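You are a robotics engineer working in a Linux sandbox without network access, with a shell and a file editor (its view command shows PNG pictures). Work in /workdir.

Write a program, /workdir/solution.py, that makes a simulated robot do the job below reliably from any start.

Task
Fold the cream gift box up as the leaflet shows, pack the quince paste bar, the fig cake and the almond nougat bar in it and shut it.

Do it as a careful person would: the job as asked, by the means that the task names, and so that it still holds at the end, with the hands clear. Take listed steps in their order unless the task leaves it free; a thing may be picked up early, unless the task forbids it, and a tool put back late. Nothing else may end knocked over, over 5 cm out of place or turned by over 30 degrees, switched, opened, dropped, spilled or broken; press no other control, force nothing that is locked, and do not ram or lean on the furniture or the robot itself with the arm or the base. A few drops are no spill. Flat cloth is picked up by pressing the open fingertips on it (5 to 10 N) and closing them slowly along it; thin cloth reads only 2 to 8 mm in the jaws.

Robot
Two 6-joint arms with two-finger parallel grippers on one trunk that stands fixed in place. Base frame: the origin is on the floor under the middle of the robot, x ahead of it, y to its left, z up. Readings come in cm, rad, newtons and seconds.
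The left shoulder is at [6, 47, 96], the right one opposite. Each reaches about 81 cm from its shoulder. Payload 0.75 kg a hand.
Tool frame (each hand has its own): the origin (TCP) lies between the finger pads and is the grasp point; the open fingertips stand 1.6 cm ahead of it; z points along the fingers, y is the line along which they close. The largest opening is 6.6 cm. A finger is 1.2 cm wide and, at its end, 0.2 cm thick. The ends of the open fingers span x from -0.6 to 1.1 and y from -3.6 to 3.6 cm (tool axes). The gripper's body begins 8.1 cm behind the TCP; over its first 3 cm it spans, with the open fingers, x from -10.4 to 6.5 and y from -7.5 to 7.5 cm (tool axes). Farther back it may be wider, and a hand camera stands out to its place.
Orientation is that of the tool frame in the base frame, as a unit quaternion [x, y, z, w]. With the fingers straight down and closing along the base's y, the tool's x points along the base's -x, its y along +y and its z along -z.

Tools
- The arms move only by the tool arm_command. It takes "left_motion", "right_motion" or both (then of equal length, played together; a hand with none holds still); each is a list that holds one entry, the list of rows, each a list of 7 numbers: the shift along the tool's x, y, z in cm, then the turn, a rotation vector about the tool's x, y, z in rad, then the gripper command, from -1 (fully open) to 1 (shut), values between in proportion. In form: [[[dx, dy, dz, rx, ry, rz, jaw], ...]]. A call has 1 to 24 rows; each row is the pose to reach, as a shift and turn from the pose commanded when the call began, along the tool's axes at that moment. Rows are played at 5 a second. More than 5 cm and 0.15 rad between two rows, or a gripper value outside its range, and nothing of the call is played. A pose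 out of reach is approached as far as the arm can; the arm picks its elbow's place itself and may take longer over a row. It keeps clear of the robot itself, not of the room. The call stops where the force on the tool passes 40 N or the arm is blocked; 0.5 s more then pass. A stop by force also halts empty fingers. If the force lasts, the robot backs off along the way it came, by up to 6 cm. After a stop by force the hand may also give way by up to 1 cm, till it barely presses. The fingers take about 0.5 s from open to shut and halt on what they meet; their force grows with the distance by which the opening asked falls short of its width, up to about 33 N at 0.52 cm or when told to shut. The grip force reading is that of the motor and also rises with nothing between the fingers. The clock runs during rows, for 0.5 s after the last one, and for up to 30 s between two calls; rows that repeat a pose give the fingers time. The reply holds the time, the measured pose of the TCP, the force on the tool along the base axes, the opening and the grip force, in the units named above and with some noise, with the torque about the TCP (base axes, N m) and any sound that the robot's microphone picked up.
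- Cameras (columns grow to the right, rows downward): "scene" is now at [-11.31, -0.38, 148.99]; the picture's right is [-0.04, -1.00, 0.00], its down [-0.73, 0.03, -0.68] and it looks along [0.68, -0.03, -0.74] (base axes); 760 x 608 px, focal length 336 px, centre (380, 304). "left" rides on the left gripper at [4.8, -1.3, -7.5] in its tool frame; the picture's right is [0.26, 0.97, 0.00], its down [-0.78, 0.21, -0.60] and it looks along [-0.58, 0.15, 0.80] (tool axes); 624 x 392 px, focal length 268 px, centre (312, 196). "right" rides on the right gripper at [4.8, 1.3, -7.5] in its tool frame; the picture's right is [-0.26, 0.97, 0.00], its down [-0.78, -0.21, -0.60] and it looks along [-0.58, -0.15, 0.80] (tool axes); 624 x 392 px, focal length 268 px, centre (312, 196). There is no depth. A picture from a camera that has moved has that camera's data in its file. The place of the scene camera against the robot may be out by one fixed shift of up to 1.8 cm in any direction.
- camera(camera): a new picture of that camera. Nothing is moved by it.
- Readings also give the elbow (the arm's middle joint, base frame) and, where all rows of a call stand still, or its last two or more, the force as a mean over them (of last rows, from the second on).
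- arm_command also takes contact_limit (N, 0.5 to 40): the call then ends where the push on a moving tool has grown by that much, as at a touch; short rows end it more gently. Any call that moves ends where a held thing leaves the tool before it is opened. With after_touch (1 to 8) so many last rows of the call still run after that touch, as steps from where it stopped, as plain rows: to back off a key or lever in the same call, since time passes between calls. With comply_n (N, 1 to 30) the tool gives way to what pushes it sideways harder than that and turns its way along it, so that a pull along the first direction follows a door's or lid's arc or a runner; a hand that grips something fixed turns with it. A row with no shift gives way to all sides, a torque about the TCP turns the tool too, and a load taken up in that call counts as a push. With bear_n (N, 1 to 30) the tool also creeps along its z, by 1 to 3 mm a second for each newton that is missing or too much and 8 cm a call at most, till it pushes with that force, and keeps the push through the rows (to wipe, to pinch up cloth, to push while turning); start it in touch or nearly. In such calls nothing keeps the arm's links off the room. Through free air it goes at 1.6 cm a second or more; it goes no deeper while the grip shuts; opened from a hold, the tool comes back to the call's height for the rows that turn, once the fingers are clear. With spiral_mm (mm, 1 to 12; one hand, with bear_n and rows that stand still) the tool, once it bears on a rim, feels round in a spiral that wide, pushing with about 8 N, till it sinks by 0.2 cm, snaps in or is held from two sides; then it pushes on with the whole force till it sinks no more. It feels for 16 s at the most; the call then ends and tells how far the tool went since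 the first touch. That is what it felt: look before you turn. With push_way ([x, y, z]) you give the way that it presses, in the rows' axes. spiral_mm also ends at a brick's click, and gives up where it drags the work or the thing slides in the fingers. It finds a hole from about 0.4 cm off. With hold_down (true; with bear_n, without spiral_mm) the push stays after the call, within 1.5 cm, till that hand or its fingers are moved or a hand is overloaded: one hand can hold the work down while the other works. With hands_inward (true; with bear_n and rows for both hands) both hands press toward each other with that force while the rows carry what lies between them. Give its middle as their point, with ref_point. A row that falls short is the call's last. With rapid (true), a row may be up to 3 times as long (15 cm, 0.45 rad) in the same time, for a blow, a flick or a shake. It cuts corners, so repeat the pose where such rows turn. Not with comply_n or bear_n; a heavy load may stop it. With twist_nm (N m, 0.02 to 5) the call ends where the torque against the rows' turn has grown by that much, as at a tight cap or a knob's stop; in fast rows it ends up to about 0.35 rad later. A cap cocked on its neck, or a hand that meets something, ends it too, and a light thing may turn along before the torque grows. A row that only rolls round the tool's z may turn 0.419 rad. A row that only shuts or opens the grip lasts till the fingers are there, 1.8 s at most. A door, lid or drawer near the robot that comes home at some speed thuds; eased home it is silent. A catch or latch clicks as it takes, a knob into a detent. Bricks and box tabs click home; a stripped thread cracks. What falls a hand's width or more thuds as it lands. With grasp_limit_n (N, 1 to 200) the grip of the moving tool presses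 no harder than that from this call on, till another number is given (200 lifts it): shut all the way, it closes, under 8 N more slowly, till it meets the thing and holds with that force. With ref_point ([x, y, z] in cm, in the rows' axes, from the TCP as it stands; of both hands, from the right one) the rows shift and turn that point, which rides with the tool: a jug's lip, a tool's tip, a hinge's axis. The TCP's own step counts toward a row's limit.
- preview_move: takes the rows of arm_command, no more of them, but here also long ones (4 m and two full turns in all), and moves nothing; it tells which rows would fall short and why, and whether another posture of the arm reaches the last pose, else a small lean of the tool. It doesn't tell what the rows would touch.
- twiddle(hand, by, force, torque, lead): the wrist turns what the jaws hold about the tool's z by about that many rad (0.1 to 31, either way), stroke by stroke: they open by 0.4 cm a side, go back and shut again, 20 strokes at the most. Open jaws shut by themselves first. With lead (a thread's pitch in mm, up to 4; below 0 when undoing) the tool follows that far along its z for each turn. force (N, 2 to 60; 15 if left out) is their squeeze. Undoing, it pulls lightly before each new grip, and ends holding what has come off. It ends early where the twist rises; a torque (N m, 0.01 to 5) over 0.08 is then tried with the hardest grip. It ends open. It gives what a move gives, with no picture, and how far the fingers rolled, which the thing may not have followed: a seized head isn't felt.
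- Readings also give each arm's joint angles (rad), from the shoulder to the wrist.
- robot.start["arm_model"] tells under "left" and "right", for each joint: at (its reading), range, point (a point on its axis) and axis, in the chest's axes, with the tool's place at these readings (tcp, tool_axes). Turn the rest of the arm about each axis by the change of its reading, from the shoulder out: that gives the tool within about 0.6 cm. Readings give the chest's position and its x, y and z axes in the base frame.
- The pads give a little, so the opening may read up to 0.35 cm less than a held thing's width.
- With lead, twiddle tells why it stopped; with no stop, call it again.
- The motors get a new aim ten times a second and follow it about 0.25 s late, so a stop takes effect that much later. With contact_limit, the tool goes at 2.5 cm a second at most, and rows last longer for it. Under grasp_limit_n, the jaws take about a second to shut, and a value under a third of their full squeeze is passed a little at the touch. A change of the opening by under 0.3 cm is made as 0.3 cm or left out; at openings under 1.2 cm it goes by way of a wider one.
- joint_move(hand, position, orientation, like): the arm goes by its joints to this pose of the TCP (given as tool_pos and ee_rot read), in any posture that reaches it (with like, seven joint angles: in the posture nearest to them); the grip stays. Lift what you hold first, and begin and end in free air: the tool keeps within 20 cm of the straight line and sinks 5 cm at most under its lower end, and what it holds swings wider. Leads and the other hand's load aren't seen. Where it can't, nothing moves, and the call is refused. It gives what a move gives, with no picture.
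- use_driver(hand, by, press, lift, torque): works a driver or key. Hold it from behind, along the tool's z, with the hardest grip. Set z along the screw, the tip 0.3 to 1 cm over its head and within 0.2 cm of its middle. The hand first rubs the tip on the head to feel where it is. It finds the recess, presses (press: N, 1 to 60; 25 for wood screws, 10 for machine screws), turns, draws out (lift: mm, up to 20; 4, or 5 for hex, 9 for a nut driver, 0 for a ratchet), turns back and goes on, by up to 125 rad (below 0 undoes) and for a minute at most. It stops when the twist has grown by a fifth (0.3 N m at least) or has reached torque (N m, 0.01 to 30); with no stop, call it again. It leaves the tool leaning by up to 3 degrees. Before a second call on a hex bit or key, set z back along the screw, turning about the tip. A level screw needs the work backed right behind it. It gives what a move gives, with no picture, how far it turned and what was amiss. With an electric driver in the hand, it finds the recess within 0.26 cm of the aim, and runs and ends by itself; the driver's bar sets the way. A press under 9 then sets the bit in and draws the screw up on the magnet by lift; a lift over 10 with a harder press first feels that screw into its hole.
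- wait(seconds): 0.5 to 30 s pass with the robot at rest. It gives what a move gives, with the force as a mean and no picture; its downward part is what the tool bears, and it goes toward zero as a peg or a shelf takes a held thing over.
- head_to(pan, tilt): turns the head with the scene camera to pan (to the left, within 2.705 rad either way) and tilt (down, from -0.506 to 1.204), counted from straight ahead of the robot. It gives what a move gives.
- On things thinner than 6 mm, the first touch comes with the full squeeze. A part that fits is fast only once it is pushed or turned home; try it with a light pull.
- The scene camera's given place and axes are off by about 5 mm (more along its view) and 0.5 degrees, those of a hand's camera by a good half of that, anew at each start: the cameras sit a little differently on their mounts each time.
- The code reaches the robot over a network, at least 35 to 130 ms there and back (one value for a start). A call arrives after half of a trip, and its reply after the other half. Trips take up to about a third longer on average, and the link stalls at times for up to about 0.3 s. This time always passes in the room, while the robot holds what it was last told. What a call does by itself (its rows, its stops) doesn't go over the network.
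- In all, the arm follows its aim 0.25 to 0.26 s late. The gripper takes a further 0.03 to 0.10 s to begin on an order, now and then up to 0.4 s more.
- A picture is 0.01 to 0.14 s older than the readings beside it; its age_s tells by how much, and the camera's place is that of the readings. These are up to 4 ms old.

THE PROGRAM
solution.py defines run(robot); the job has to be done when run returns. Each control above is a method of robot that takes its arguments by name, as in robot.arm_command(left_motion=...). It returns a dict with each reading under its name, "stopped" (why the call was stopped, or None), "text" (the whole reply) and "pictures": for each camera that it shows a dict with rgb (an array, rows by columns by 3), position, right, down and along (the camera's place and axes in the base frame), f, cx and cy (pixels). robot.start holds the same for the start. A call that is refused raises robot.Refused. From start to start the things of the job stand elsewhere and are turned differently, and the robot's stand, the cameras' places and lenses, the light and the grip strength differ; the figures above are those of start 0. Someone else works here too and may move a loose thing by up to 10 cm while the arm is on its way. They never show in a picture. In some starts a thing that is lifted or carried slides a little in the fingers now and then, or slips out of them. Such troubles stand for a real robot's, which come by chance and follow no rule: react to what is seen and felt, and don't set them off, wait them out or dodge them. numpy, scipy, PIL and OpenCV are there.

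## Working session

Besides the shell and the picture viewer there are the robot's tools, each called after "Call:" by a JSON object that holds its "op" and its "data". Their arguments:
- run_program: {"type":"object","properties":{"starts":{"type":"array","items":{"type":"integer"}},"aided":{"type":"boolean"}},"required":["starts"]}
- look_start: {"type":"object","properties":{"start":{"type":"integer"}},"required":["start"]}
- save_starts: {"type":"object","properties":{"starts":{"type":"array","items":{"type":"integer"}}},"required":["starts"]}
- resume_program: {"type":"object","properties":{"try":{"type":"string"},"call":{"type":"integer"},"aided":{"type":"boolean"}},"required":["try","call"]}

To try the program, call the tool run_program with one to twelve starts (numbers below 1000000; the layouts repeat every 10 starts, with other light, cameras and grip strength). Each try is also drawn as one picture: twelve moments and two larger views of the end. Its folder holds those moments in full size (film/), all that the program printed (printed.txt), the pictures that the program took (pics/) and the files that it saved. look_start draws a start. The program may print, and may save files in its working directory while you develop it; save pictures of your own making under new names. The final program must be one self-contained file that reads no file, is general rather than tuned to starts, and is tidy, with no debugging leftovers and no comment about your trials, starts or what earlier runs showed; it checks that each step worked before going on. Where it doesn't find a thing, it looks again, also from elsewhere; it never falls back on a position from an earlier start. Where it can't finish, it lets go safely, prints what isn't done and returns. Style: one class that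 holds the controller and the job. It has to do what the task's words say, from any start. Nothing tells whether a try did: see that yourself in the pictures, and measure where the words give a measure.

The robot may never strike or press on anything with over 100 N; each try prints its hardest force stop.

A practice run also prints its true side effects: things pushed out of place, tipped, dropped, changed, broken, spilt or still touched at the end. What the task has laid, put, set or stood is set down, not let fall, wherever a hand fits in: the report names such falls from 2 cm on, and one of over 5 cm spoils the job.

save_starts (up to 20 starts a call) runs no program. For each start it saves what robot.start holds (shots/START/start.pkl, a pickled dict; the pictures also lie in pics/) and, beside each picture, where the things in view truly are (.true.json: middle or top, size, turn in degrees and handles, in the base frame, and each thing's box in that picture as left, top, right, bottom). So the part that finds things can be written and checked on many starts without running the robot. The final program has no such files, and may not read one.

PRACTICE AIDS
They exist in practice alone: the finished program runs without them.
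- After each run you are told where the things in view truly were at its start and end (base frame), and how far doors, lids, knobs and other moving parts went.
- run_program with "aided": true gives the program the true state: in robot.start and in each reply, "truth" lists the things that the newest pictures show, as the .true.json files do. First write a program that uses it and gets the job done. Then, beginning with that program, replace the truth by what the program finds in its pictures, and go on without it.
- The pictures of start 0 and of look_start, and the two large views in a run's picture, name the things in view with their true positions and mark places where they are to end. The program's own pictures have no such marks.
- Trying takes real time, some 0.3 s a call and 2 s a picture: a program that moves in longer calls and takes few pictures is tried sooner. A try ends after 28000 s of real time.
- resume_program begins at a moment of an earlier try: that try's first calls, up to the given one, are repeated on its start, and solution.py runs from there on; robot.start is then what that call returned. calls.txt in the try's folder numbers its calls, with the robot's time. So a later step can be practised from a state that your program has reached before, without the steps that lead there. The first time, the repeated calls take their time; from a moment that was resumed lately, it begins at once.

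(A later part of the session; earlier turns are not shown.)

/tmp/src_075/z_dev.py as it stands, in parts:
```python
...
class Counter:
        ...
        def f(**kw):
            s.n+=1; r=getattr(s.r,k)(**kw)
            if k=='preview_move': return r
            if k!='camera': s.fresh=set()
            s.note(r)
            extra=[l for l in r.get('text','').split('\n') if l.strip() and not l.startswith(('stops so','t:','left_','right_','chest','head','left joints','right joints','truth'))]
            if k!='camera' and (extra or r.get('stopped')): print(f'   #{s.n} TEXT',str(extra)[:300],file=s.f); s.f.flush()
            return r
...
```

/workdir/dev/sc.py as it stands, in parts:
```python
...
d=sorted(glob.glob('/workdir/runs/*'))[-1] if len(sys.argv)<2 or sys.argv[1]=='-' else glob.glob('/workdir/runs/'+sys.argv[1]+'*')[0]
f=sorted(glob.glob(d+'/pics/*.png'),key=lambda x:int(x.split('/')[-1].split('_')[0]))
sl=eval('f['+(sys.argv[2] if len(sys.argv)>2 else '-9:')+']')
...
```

```bash
cd /workdir && for s in 13; do echo == $s; awk '/MARK raising_front_wall$/{f=1} f{print} /MARK folding_right_ears/{if(f)exit}' runs/075_start$s/log.txt | cut -c1-190; done; for s in 11 12 14 15; do grep -E 'pushed|pressed|touch f| top \[' runs/075_start$s/log.txt | head -10 | cut -c1-100 | tail -8; echo; done
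```

```text
== 13
#145 207s MARK raising_front_wall
#150 213s    pinched 0.26 front:73 box [36.2, 1.5, 74.1] -73.0 F [-3  0 -1] [-3  5 -2]
#153 217s    turned front:137 box [35.9, -0.5, 74.1] -89.0 F [-2 -1  0] [ 2 -3 11]
#157 223s    rest front:71 box [36.2, -0.5, 74.2] -90.0 F [ 0 -1  0] [-1  0 -6]
#161 225s    INSPECT at [36.7 -0.7] err [ 0.5  -0.22] -0.0 front:73/71 Rfe:12/5
#161 225s MARK folding_front_wall
#166 232s    pinched 0.20 front:76 box [36.0, -0.7, 74.4] -90.0 tilt 2 F [-2 -4  0] [-5  4 -5]
#173 244s    under front:60 back:1 Lwing:1 box [35.5, -1.0, 82.0] -90.0 tilt 18 F [-6 -9  4] [-1  0 -3]
#176 247s    pinched 0.20 front:82 back:3 Lwing:35 box [35.7, -1.0, 74.4] -89.0 F [ 4 11 -1] [ 4 -2  1]
#184 258s    pushed back:82 lid:8 Lwing:24 box [35.7, -0.8, 74.1] -88.0 F [ 4 11 -7] [ 7 -8 22]
#193 272s    INSPECT at [36.3 -1. ] err [ 0.49 -0.29] -0.2 front:73/? Rfe:12/5 back:34/?
#193 272s MARK raising_back_wall
#205 296s    pushed back:~139 lid:17 Lwing:18 front:71 box [34.7, -0.4, 74.1] -84.0 F [-3  1 20] [ 0 -5 19]
#209 299s    back done back:~74 lid:? Lwing:18 front:71 box [34.6, -0.4, 74.2] -83.0 F [ 2  7 -6] [ 0 -1 18]
#216 307s    INSPECT at [35.1 -0.7] err [ 0.54 -0.28] -0.9 front:73/? Rfe:12/5 back:73/?
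#216 307s MARK folding_back_wall
#221 314s    pinched 0.17 front:73 box [34.3, -0.5, 74.6] -83.0 tilt 4 F [-3 -3  0] [-5  4 -6]
#228 319s    INSPECT at [37. -0.] err [ 0.5  -0.24] -0.5 front:73/? Rfe:12/5 back:69/?
#240 341s    pushed back:67 Lbe:152 box [36.5, 0.3, 74.1] -89.0 F [-5 -5  4] [ 3 -3 22]
#245 351s    pushed front:67 Lfe:155 box [36.6, 0.3, 74.1] -89.0 F [-1  0  3] [ 4 -3 22]
#253 361s    INSPECT at [37.2  0.1] err [ 0.59 -0.2 ] -0.7 front:69/? Rfe:12/5 back:66/? Lbe:81/77 Lfe:83/78
#253 361s MARK folding_left_ears
#265 385s    pushed back:65 Rbe:152 box [36.7, 0.3, 74.1] -89.0 F [-1 -2 18] [ 4 -5  3]
#270 395s    pushed front:66 Rfe:155 box [36.7, 0.3, 74.1] -89.0 F [-1 -2 19] [0 2 2]
#278 404s    INSPECT at [37.3  0. ] err [ 0.5  -0.26] -0.5 front:68/? Rfe:89/79 back:65/? Rbe:79/77
#278 404s MARK folding_right_ears
#200 308s    pushed back:~141 lid:16 Lwing:18 front:70 box [35.2, -0.7, 74.1] -86.0 F [-5  0 21] [ 0
#223 341s    pushed back:65 Lbe:153 box [35.3, -0.7, 74.1] -86.0 F [-5 -4  3] [ 3 -4 24]
#228 351s    pushed front:66 Lfe:156 box [35.3, -0.7, 74.1] -86.0 F [-3 -1  4] [ 3 -3 24]
#248 384s    pushed back:65 Rbe:153 box [35.4, -0.6, 74.1] -86.0 F [ 0  0 17] [ 4 -4  5]
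#253 394s    pushed front:66 Rfe:149 box [35.4, -0.6, 74.1] -86.0 F [ 0  0 18] [0 0 2]
#342 514s    touch front:~77 back:~63 Rfe:76 Rbe:78 box [36.8, -0.2, 74.1] -90.0 F [ 0  0 10] [ 2 -2
#344 516s    pressed front:~81 back:~81 Rfe:76 Rbe:75 box [36.9, -0.2, 74.1] -89.0 F [0 1 6] [ 5 -7 
#346 519s    top [-9.81 -1.51  2.46] Louter:88 Ltop:92 Linner:43 front:~81 back:~85 box [36.9, -0.2,

#196 286s    pushed back:~139 lid:15 Lwing:17 front:71 box [35.3, 1.0, 74.1] -85.0 F [-2  1 20] [ 2 
#219 319s    pushed back:67 Lbe:152 box [35.3, 1.0, 74.1] -85.0 F [-5 -3  3] [ 3 -5 24]
#252 367s    pushed back:66 Lbe:154 box [36.7, 0.8, 74.1] -89.0 F [-3 -5  4] [ 1 -2 20]
#257 378s    pushed front:67 Lfe:155 box [36.7, 0.8, 74.1] -89.0 F [0 2 2] [ 0 -2 20]
#277 411s    pushed back:65 Rbe:153 box [36.7, 0.7, 74.1] -90.0 F [-1 -1 19] [ 5 -5  4]
#282 421s    pushed front:66 Rfe:155 box [36.7, 0.7, 74.1] -90.0 F [-1 -1 20] [0 1 2]
#371 543s    touch front:~76 back:~62 Rfe:79 Rbe:77 box [36.4, 0.2, 74.1] -90.0 F [ 2  0 11] [ 2 -4 
#373 545s    pressed front:~76 back:~79 Rfe:79 Rbe:73 box [36.5, 0.3, 74.1] -90.0 F [1 0 6] [ 7 -8 2

#203 320s    pushed back:~142 lid:14 Lwing:18 front:71 box [34.8, 0.0, 74.1] -83.0 F [-3  2 20] [ 1 
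#238 366s    pushed back:66 Lbe:154 box [36.6, 0.1, 74.1] -89.0 F [-4 -4  4] [ 4 -3 24]
#243 376s    pushed front:67 Lfe:158 box [36.6, 0.2, 74.1] -89.0 F [0 3 2] [ 4 -3 25]
#263 410s    pushed back:66 Rbe:155 box [36.7, 0.1, 74.1] -88.0 F [-2 -1 22] [ 4 -4  4]
#268 420s    pushed front:66 Rfe:155 box [36.7, 0.1, 74.1] -88.0 F [-1 -1 23] [0 1 3]
#357 543s    touch front:~73 back:~63 Rfe:79 Rbe:79 box [36.6, -0.1, 74.1] -89.0 F [ 0 -2 11] [ 4 -5
#359 545s    pressed front:~75 back:~78 Rfe:79 Rbe:74 box [36.7, -0.1, 74.1] -88.0 F [0 0 5] [ 8 -6 
#361 549s    top [-9.69 -1.61  2.73] Louter:88 Ltop:92 Linner:47 front:~81 back:~84 box [36.8, 0.0, 

#206 332s    pushed back:~139 lid:15 Lwing:18 front:70 box [35.5, -0.6, 74.1] -85.0 F [ 0  6 19] [ 0
#241 378s    pushed back:66 Lbe:154 box [37.5, -0.1, 74.2] -90.0 F [-4 -5  4] [ 1  0 22]
#246 388s    pushed front:67 Lfe:157 box [37.5, -0.1, 74.2] -90.0 F [0 2 2] [ 1  0 21]
#266 421s    pushed back:66 Rbe:153 box [37.6, -0.1, 74.2] -90.0 F [-3 -3 22] [ 4 -5  4]
#271 431s    pushed front:66 Rfe:155 box [37.6, -0.1, 74.1] -90.0 F [-4 -3 22] [0 2 2]
#360 552s    touch front:~78 back:~64 Rfe:79 Rbe:77 box [37.1, -0.3, 74.1] -89.0 F [ 0  0 10] [ 1 -2
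#362 554s    pressed front:~80 back:~83 Rfe:78 Rbe:74 box [37.2, -0.2, 74.1] -89.0 F [0 0 6] [ 5 -6 
#364 558s    top [-9.56 -1.52  2.61] Louter:88 Ltop:93 Linner:43 front:~80 back:~85 box [37.2, -0.2,
```

```bash
cd /workdir && cat dev/z.py; ls runs/075_start13/pics | wc -l; grep -n -E '^ *(35[5-9]|36[0-3])\b' runs/075_start13/calls.txt | cut -c1-150; ls runs/075_start13/pics | sed -n '1,400p' | grep png | tr '\n' ' ' | cut -c1-100
```

```text
# zoom of scene pictures: z.py run pic... 
import sys,cv2,glob,numpy as np
d=glob.glob('/workdir/runs/'+sys.argv[1]+'*')[0]; ims=[]
for n in sys.argv[2:]:
    f=sorted(glob.glob(f'{d}/pics/{n}*png'))[0]; im=cv2.imread(f)
    im=cv2.resize(im[175:345,245:515],(540,340),interpolation=cv2.INTER_CUBIC) if 'scene' in f else cv2.resize(im,(540,340),interpolation=cv2.INTER_AREA)
    cv2.putText(im,f.split('/')[-1],(3,14),0,0.5,(0,0,255)); ims.append(im)
while len(ims)%3 and len(ims)>3: ims.append(ims[0]*0)
cv2.imwrite('/workdir/v/b.png',np.vstack([np.hstack(ims[i:i+3]) for i in range(0,len(ims),3)]))
346
355:355 513.3 s arm_command
356:356 515.0 s arm_command
357:357 516.0 s arm_command
358:358 517.6 s arm_command
359:359 517.7 s camera
360:360 519.9 s arm_command
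361:361 519.9 s camera
362:362 523.5 s arm_command
363:363 523.6 s camera
000_left.png 000_right.png 000_scene.png 003_scene.png 005_left.png 006_right.png 009_left.png 010_r
```

```bash
cd /workdir && ls runs/075_start13/pics | grep png | awk -F_ '$1>=350 && $1<=372' | tr '\n' ' '; ls runs/075_start13/pics | grep png | tail -3
```

```text
352_scene.png 353_left.png 354_right.png 356_scene.png 359_scene.png 362_scene.png 367_scene.png 552_scene.png
553_left.png
554_right.png
```

```bash
cd /workdir && cat > dev/z.py <<'EOF'
# zoom of pictures by call number: z.py run call... 
import sys,cv2,glob,numpy as np
d=glob.glob('/workdir/runs/'+sys.argv[1]+'*')[0]; ims=[]
calls=[int(l.split()[0]) for l in open(d+'/calls.txt') if l.split()[-1:]==['camera']]
pics=sorted([f for f in glob.glob(d+'/pics/*.png') if not f.split('/')[-1].startswith('000')],key=lambda f:int(f.split('/')[-1].split('_')[0]))
calls=calls[len(calls)-len(pics):]
for n in sys.argv[2:]:
    k=int(np.argmin([abs(c-int(n)) for c in calls])); f=pics[k]; im=cv2.imread(f)
    im=cv2.resize(im[175:345,245:515],(540,340),interpolation=cv2.INTER_CUBIC) if 'scene' in f else cv2.resize(im,(540,340),interpolation=cv2.INTER_AREA)
    cv2.putText(im,f'#{calls[k]} '+f.split('/')[-1],(3,14),0,0.5,(0,0,255)); ims.append(im)
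while len(ims)%3 and len(ims)>3: ims.append(ims[0]*0)
cv2.imwrite('/workdir/v/b.png',np.vstack([np.hstack(ims[i:i+3]) for i in range(0,len(ims),3)]))
EOF
python3 dev/z.py 075_start13 359 361 363 && cp v/b.png v/b1.png && python3 dev/z.py 075_start11 342 344 346 && python3 -c "
import cv2,numpy as np
cv2.imwrite('v/b.png',np.vstack([cv2.imread('v/b1.png'),cv2.imread('v/b.png')]))"
```

```text
(no output)
```

View /workdir/v/b.png

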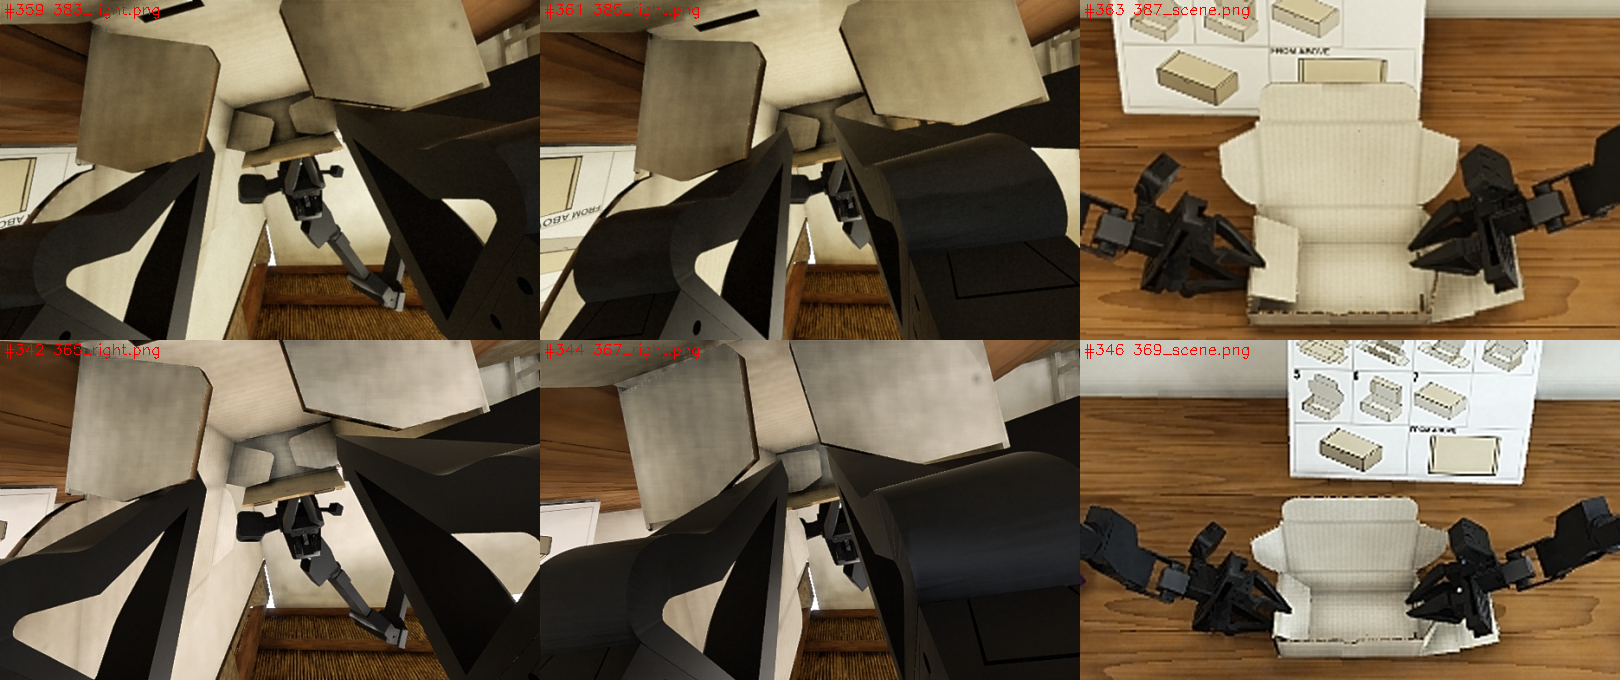

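```bash
cd /workdir && sed -n 1,40p runs/075_start10/log.txt | cut -c1-220; grep -n -E '^ *(4[4-9]|5[0-4])\b' runs/075_start10/calls.txt; grep -E "carry alm" runs/074_start0/log.txt | cut -c1-200
```

```text
#14 16s CAL n {'left': 3, 'right': 3, 'scene': 1} chi 0.64 max 2.2 box [48.72 -2.17 74.01] 121.0 cpu 0.6
#14 16s TRUE cal [48.4, -1.8, 74.1] 120.0 0 {}
#15 16s MARK surveyed
#20 23s    see qui left err [-0.1 -0.1] 0.5
#22 28s pick qui True width 4.09 grip 11.7
#29 37s carry qui True [39.7 30.1 85.5] -> [40. 46.] tilt 0 slant 0 lift 2.5 true [39.9, 45.8, 75.0] 49.0 0
#35 45s    see fig left err [-0.2  0. ] 1.0
#37 49s pick fig True width 4.09 grip 13.0
#44 59s carry fig True [ 50.6  41.2 144. ] -> [51. 46.] tilt 0 slant 0 lift 2.5 true [50.8, 45.9, 75.0] 49.0 0
#50 68s    see alm right err [ 0.4 -0.5] 0.5
#53 73s PRINT laying out the work: a move was refused: row 2 steps farther than a row can; nothing moved
#54 77s MARK laying_out_work_failed
#68 94s CAL n {'left': 6, 'right': 6, 'scene': 2} chi 0.70 max 2.3 box [48.7  -2.11 73.96] 121.0 cpu 0.3
#68 94s TRUE cal [48.4, -1.8, 74.1] 120.0 0 {}
#69 94s MARK surveyed+
#71 94s PRINT laying out the work: the right arm is too short
#72 99s MARK laying_out_work_failed+
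#86 113s CAL n {'left': 9, 'right': 9, 'scene': 3} chi 0.68 max 2.3 box [48.73 -2.06 73.96] 121.0 cpu 0.5
#86 113s TRUE cal [48.4, -1.8, 74.1] 120.0 0 {}
#87 113s MARK surveyed++
#89 113s PRINT laying out the work: the right arm is too short
#90 118s MARK laying_out_work_failed++
#104 133s CAL n {'left': 12, 'right': 12, 'scene': 4} chi 0.68 max 2.3 box [48.71 -2.07 73.95] 121.0 cpu 0.7
#104 133s TRUE cal [48.4, -1.8, 74.1] 120.0 0 {}
#105 133s MARK surveyed+++
#107 133s PRINT laying out the work: the right arm is too short
#108 138s MARK laying_out_work_failed+++
#108 138s FAILED Traceback (most recent call last):
  File "solution.py", line 1653, in run
    try: script(b)
         ~~~~~~^^^
  File "solution.py", line 1658, in script
    b.do_job(); b.note('END','lid','tuck','left wing','right wing')
    ~~~~~~~~^^
  File "solution.py", line 1543, in do_job
    self.achieve("laying out the work", self.prepare, lambda: self.ready)
    ~~~~~~~~~~~~^^^^^^^^^^^^^^^^^^^^^^^^^^^^^^^^^^^^^^^^^^^^^^^^^^^^^^^^^
  File "solution.py", line 1618, in achieve
    super().achieve(goal,step,chk)
    ~~~~~~~~~~~~~~~^^^^^^^^^^^^^^^
44:44 59.1 s camera
45:45 62.4 s arm_command
46:46 62.4 s camera
47:47 63.1 s preview_move
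48:48 67.1 s arm_command
49:49 68.5 s arm_command
50:50 68.6 s camera
51:51 70.5 s arm_command
52:52 72.7 s arm_command
53:53 77.2 s arm_command
54:54 78.3 s head_to
#59 81s carry alm True [ 67.5 -39.8 100.5] -> [ 62.62 -38.69] tilt 14 slant 0 lift 0.0 true [62.1, -38.5, 75.0] 100.0 0
#74 104s carry alm True [ 62.6 -38.8 100.5] -> [ 56. -46.] tilt 0 slant 0 lift 2.5 true [55.5, -45.8, 75.0] 130.0 0
```

```bash
cd /workdir && grep -h -E "^#.* carry " runs/07[45]_*/log.txt runs/06[0-9]_*/log.txt | grep -v "tilt 0 slant 0 lift 2.5" | cut -d' ' -f3- | cut -c1-150 | sort | uniq | grep -v "slant -*15 lift 2.5.*true .3[0-9]" | head -40; sed -n '/see alm/,+8p' runs/075_start13/log.txt | head -12 | cut -c1-200
```

```text
carry alm False [ 23.4 -27.4  66. ] -> [ 34. -46.] tilt 0 slant 30 lift 2.5 true [23.2, -28.0, 75.0] 65.0 0
carry alm False [ 67.4 -40.  100.5] -> [ 56. -46. -50.] true [66.7, -39.6, 75.0] 101.0 0
carry alm True [ 23.5 -27.6  67.5] -> [ 34. -46.] tilt 0 slant 30 lift 2.5 true [33.3, -45.7, 75.0] -50.0 0
carry alm True [ 23.5 -27.6  69. ] -> [ 34. -46. -50.] true [33.4, -46.1, 75.0] -51.0 0
carry alm True [ 23.6 -27.3  66. ] -> [ 34. -46.] tilt 0 slant 30 lift 2.5 true [33.2, -45.6, 75.0] -50.0 0
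carry alm True [ 28.9 -38.2   9. ] -> [ 34. -46. -50.] true [35.5, -45.9, 75.0] 130.0 0
carry alm True [ 34.7 -43.  159. ] -> [ 35. -46. -50.] true [35.0, -46.3, 75.0] -50.0 0
carry alm True [ 36.4 -27.1  76.5] -> [ 36. -46. -50.] true [35.7, -45.8, 75.0] 131.0 0
carry alm True [ 37.6 -27.7  18. ] -> [ 38. -46. -50.] true [37.5, -46.2, 75.0] -50.0 0
carry alm True [ 41.5 -45.8 130.5] -> [38.09 -5.48 -0.41] true [38.2, -5.6, 75.3] 0.0 0
carry alm True [ 42.  -28.5  19.5] -> [ 42. -46. -50.] true [41.6, -46.1, 75.0] -50.0 0
carry alm True [ 43.7 -26.2  55.5] -> [ 44. -46. -50.] true [43.7, -45.8, 75.0] 129.0 0
carry alm True [ 44.4 -31.8 162. ] -> [ 44. -46. -50.] true [43.9, -46.0, 75.0] -50.0 0
carry alm True [ 67.2 -39.9 102. ] -> [ 56. -46. -50.] true [55.3, -45.8, 75.0] 129.0 0
carry alm True [ 67.5 -39.8 100.5] -> [ 62.62 -38.69] tilt 14 slant 0 lift 0.0 true [62.1, -38.5, 75.0] 100.0 0
carry fig False [47.8 36.2 31.5] -> [49. 46. 50.] true [46.1, 30.1, 75.0] 34.0 0
carry fig True [ 44.2  33.4 123. ] -> [45. 46. 50.] true [45.0, 45.9, 75.0] -130.0 0
carry fig True [ 50.5  41.4 142.5] -> [50. 46. 50.] true [50.2, 46.3, 75.0] 50.0 0
carry fig True [ 62.7  32.  144. ] -> [56. 46. 50.] true [55.4, 45.2, 75.0] -130.0 0
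carry fig True [32.2 32.  16.5] -> [56. 46. 50.] true [56.4, 45.4, 75.0] 50.0 0
carry fig True [34.5 41.1 36. ] -> [34. 46. 50.] true [33.6, 46.1, 75.0] 50.0 0
carry fig True [46.5 30.9 25.5] -> [47. 46. 50.] true [47.0, 47.0, 75.0] 51.0 0
carry fig True [46.6 30.3 33. ] -> [49. 46. 50.] true [48.4, 46.0, 75.0] 50.0 0
carry fig True [50.8 45.9 49.5] -> [38.12 -0.13 -0.43] true [38.2, -0.3, 75.3] 180.0 0
carry fig True [51.1 35.4 31.5] -> [51. 46. 50.] true [51.4, 45.5, 75.0] -130.0 0
carry fig True [52.4 33.6 15. ] -> [52. 46. 50.] true [51.7, 45.6, 75.0] 49.0 0
carry fig True [52.5 38.2 34.5] -> [52. 46.] tilt 0 slant 15 lift 2.5 true [51.2, 46.8, 75.0] 50.0 0
carry qui False [21.8 24.6 84. ] -> [34. 46. 50.] true [21.4, 25.1, 75.0] 85.0 0
carry qui False [22.  24.4 84. ] -> [34. 46. 50.] true [21.4, 25.1, 75.0] 85.0 0
carry qui False [22.3 24.3 87. ] -> [34. 46. 50.] true [21.6, 24.9, 75.0] 84.0 0
carry qui False [22.5 24.1 87. ] -> [34. 46. 50.] true [21.9, 24.8, 75.0] 85.0 0
carry qui False [22.6 24.  85.5] -> [34. 46. 50.] true [22.3, 24.7, 75.0] 85.0 0
carry qui False [22.7 23.9 84. ] -> [34. 46. 50.] true [22.4, 24.5, 75.0] 84.0 0
carry qui False [23.  23.9 84. ] -> [34. 46. 50.] true [22.6, 24.4, 75.0] 84.0 0
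carry qui False [23.2 23.8 85.5] -> [34. 46. 50.] true [22.9, 24.4, 75.0] 83.0 0
carry qui False [23.3 23.7 87. ] -> [34. 46. 50.] true [23.1, 24.3, 75.0] 84.0 0
carry qui False [23.4 23.6 85.5] -> [34. 46. 50.] true [23.3, 24.1, 75.0] 84.0 0
carry qui False [23.6 23.4 84. ] -> [34. 46. 50.] true [23.4, 24.0, 75.0] 84.0 0
carry qui False [23.9 23.3 84. ] -> [34. 46. 50.] true [23.7, 23.9, 75.0] 84.0 0
carry qui False [24.1 23.1 84. ] -> [34. 46. 50.] true [23.9, 23.7, 75.0] 84.0 0
#55 66s    see alm right err [0.4 0.2] 0.5
#57 70s pick alm True width 4.09 grip 11.6
   #58 TEXT ['stopped in row 7 (right hand): the held thing left the tool; the commanded pose is now the measured one']
#62 77s carry alm False [ 23.4 -27.4  66. ] -> [ 34. -46.] tilt 0 slant 30 lift 2.5 true [23.2, -28.0, 75.0] 65.0 0
#71 84s    see alm right err [0.5 0.3] -0.5
#73 88s pick alm True width 4.09 grip 11.9
#80 99s carry alm True [ 23.6 -27.3  66. ] -> [ 34. -46.] tilt 0 slant 30 lift 2.5 true [33.2, -45.6, 75.0] -50.0 0
#82 103s MARK cleared
#83 103s DRAG from [31.85 17.3 ] -117 turn 41 to [42.32  3.45] {'left': [-19.0, 0.0], 'right': [11.3, 18.0]} far 65.5
```

```bash
cd /workdir && cat /tmp/ed.py; cat dev/s25.py; sed -n 1,200p dev/dry.py | cut -c1-220
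```

```text
def sub(p,a,b,n=1):
    p='/workdir/'+p; s=open(p).read(); assert s.count(a)==n,(p,a,s.count(a)); open(p,'w').write(s.replace(a,b))
def between(p,a,b,new):
    p='/workdir/'+p; s=open(p).read(); i=s.index(a); j=s.index(b,i) if b else len(s); open(p,'w').write(s[:i]+new+s[j:])
def script(b):
    b.done=['laying out the work']; b.do_job()
# dry run: perfect kinematic robot, no vision
import sys,json,os,pickle
os.makedirs('/tmp/dry',exist_ok=True); src=open('/workdir/solution.py').read(); os.chdir('/tmp/dry'); exec(src)
class Fake:
    class Refused(Exception): pass
    def __init__(s,st):
        s.q={h:st['aim'][h]+JOINT_SAG for h in HANDS}; s.cmd={h:forward(h,st['aim'][h]) for h in HANDS}; s.w=dict(st['jaw']); s.t=0; s.start=s.read()
        s.pics=pickle.load(open('/workdir/shots/7/start.pkl','rb'))['pictures']
    def read(s):
        r=dict(t=s.t,stopped=None,text='heard: click')
        for h in HANDS: r[h+'_joint angles']=list(np.insert(s.q[h],2,0)); r[h+'_gripper_width']=s.w[h]; r[h+'_contact_force']=[0,0,0]
        return r
    def arm_command(s,left_motion=None,right_motion=None,**kw):
        for h,m in (('left',left_motion),('right',right_motion)):
            if not m: continue
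            rows=np.array([[0]*7]+m[0],float); n=len(m[0])
            d=np.linalg.norm(np.diff(rows[:,:3],axis=0),axis=1).max(); a=max((Rotation.from_rotvec(x[3:6]).inv()*Rotation.from_rotvec(y[3:6])).magnitude() for x,y in zip(rows,rows[1:]))
            if d>5 or a>0.15: print('ROW TOO LONG',h,round(d,1),round(a,3),[f.name+str(f.lineno) for f in traceback.extract_stack()[-6:-2]])
            t,A=s.cmd[h]; B=A@from_rotvec(rows[-1,3:6]); s.cmd[h]=(t-A@TIP+A@rows[-1,:3]+B@TIP,B); s.w[h]=(1-rows[-1,6])*3.3; s.q[h]=BOX[0].goal[h]-BOX[0].offset[h]
        s.t+=n*0.2+0.6; return s.read()
    def preview_move(s,**k): return {'text':'ok'}
    def wait(s,seconds): return s.read()
    def camera(s,camera): return {'pictures':s.pics}
n,st=pickle.loads(base64.b64decode(STATE)); b=Dev(Counter(Fake(st),n)); b.__dict__.update(st); b.__dict__.setdefault('table',np.float32([[[22,-48]],[[22,48]],[[88,48]],[[88,-48]]])); BOX=[b]; b.dry=True
if os.environ.get('FAR'): b.far=float(os.environ['FAR']); b.origin,b.yaw=b.work_place(); b.origin=b.origin+eval(os.environ.get('OFF','[0,0]'))+[0] if 0 else b.origin+np.r_[eval(os.environ.get('OFF','[0,0]')),0]
b.confirm=lambda *a,**k:999; b.check_pinch=lambda *a:0; w0=b.width; b.width=lambda h:max(w0(h),0.9); b.robot.r.read0=0; b.inspect=lambda *a:b.arrive({h:b.pose(h,ASIDE,lean(0,85),OPEN) for h in HANDS}) or 90; b.track=lamb
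PK={'quince paste bar':np.array([36.7,33.9,75.]),'fig cake':np.array([46.9,31.6,27.]),'almond nougat bar':np.array([30,-37.5,9.])}
if os.environ.get('PARKED'): PK={'quince paste bar':np.array([36.,46,0.]),'fig cake':np.array([48,46,0.]),'almond nougat bar':np.array([30,-46,0.])}
if os.environ.get('PARKED')=='2': PK={'quince paste bar':np.array([30.,46,50.]),'fig cake':np.array([54,46,50.]),'almond nougat bar':np.array([42,-46,-50.])}
b.see_packet=lambda name,*a:PK[name]; carry0=b.carry; width0=b.width
def carry(hand,name,place,way):
    b.width=lambda h:4.1; r=carry0(hand,name,place,way); b.width=width0; PK[name]=np.r_[way[-1][0][:2],np.degrees(np.arctan2(way[-1][1][1,0],way[-1][1][0,0]))]; return r
b.carry=carry
exec(open('/workdir/dev/hand.py').read()); FR=[]; play0=b.play; SHOW=eval(sys.argv[1]) if len(sys.argv)>1 else []
def play(paths,**k):
    n=max(map(len,paths.values())); worst={}; st=[f for f in traceback.extract_stack() if f.name not in('play','move','move_both','fly','work','<module>','script')]
    for i in sorted(set(list(range(1,n,2))+[n-1])):
        hands={h:(*forward(h,paths[h][min(i,len(paths[h])-1)][0]),paths[h][min(i,len(paths[h])-1)][1]) if h in paths else (*forward(h,b.goal[h]),b.jaw[h]) for h in HANDS}
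        for key,v in tight(clearances(hands,b.origin,b.yaw,b.folds,b.far)).items():
            if key[0][2]=='f' and key[1][:2]!='R.' and (key[0][0]=='L' and 'left' not in paths or key[0][0]=='R' and 'right' not in paths or key[1] in('table','floor') and v>-0.15 or len(paths)==2 and np.linalg.norm(path
            if v<worst.get(key,(9,))[0]: worst[key]=(v,i)
    for h,pa in paths.items():
        Q=np.array([r[0] for r in pa])
        if np.ptp(Q,axis=0).max()>1e-6 and (Q[:,4].min()<0.27 or abs(Q[:,[3,5]]).max()>2.85 or Q[:,1].max()>1.1): worst[('JOINT',h)]=(f'pitch{Q[:,4].min():.2f},tw{abs(Q[:,3]).max():.2f},roll{abs(Q[:,5]).max():.2f},sh{Q[:
    if os.environ.get('ONLY'): worst={k:v for k,v in worst.items() if __import__('re').search(os.environ['ONLY'],k[0]+'|'+k[1])}
    r=play0(paths,**k)
    if b.robot.n in SHOW: FR.append(draw(hands,b.origin,b.yaw,b.folds,str(b.robot.n)))
    if worst: print('#%d'%b.robot.n,'/'.join(f.name for f in st[-2:]),n,' '.join(f'{a}|{c}:{v}@{i}' for (a,c),(v,i) in list(worst.items())[:6]))
    return r
if os.environ.get('CHECK','1')=='1': b.play=play
try: script(b)
finally:
    if FR: cv2.imwrite('/workdir/v/b.png',np.vstack(FR))
print('dry ok, calls',b.robot.n-n,'time',round(b.reading['t']))
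```

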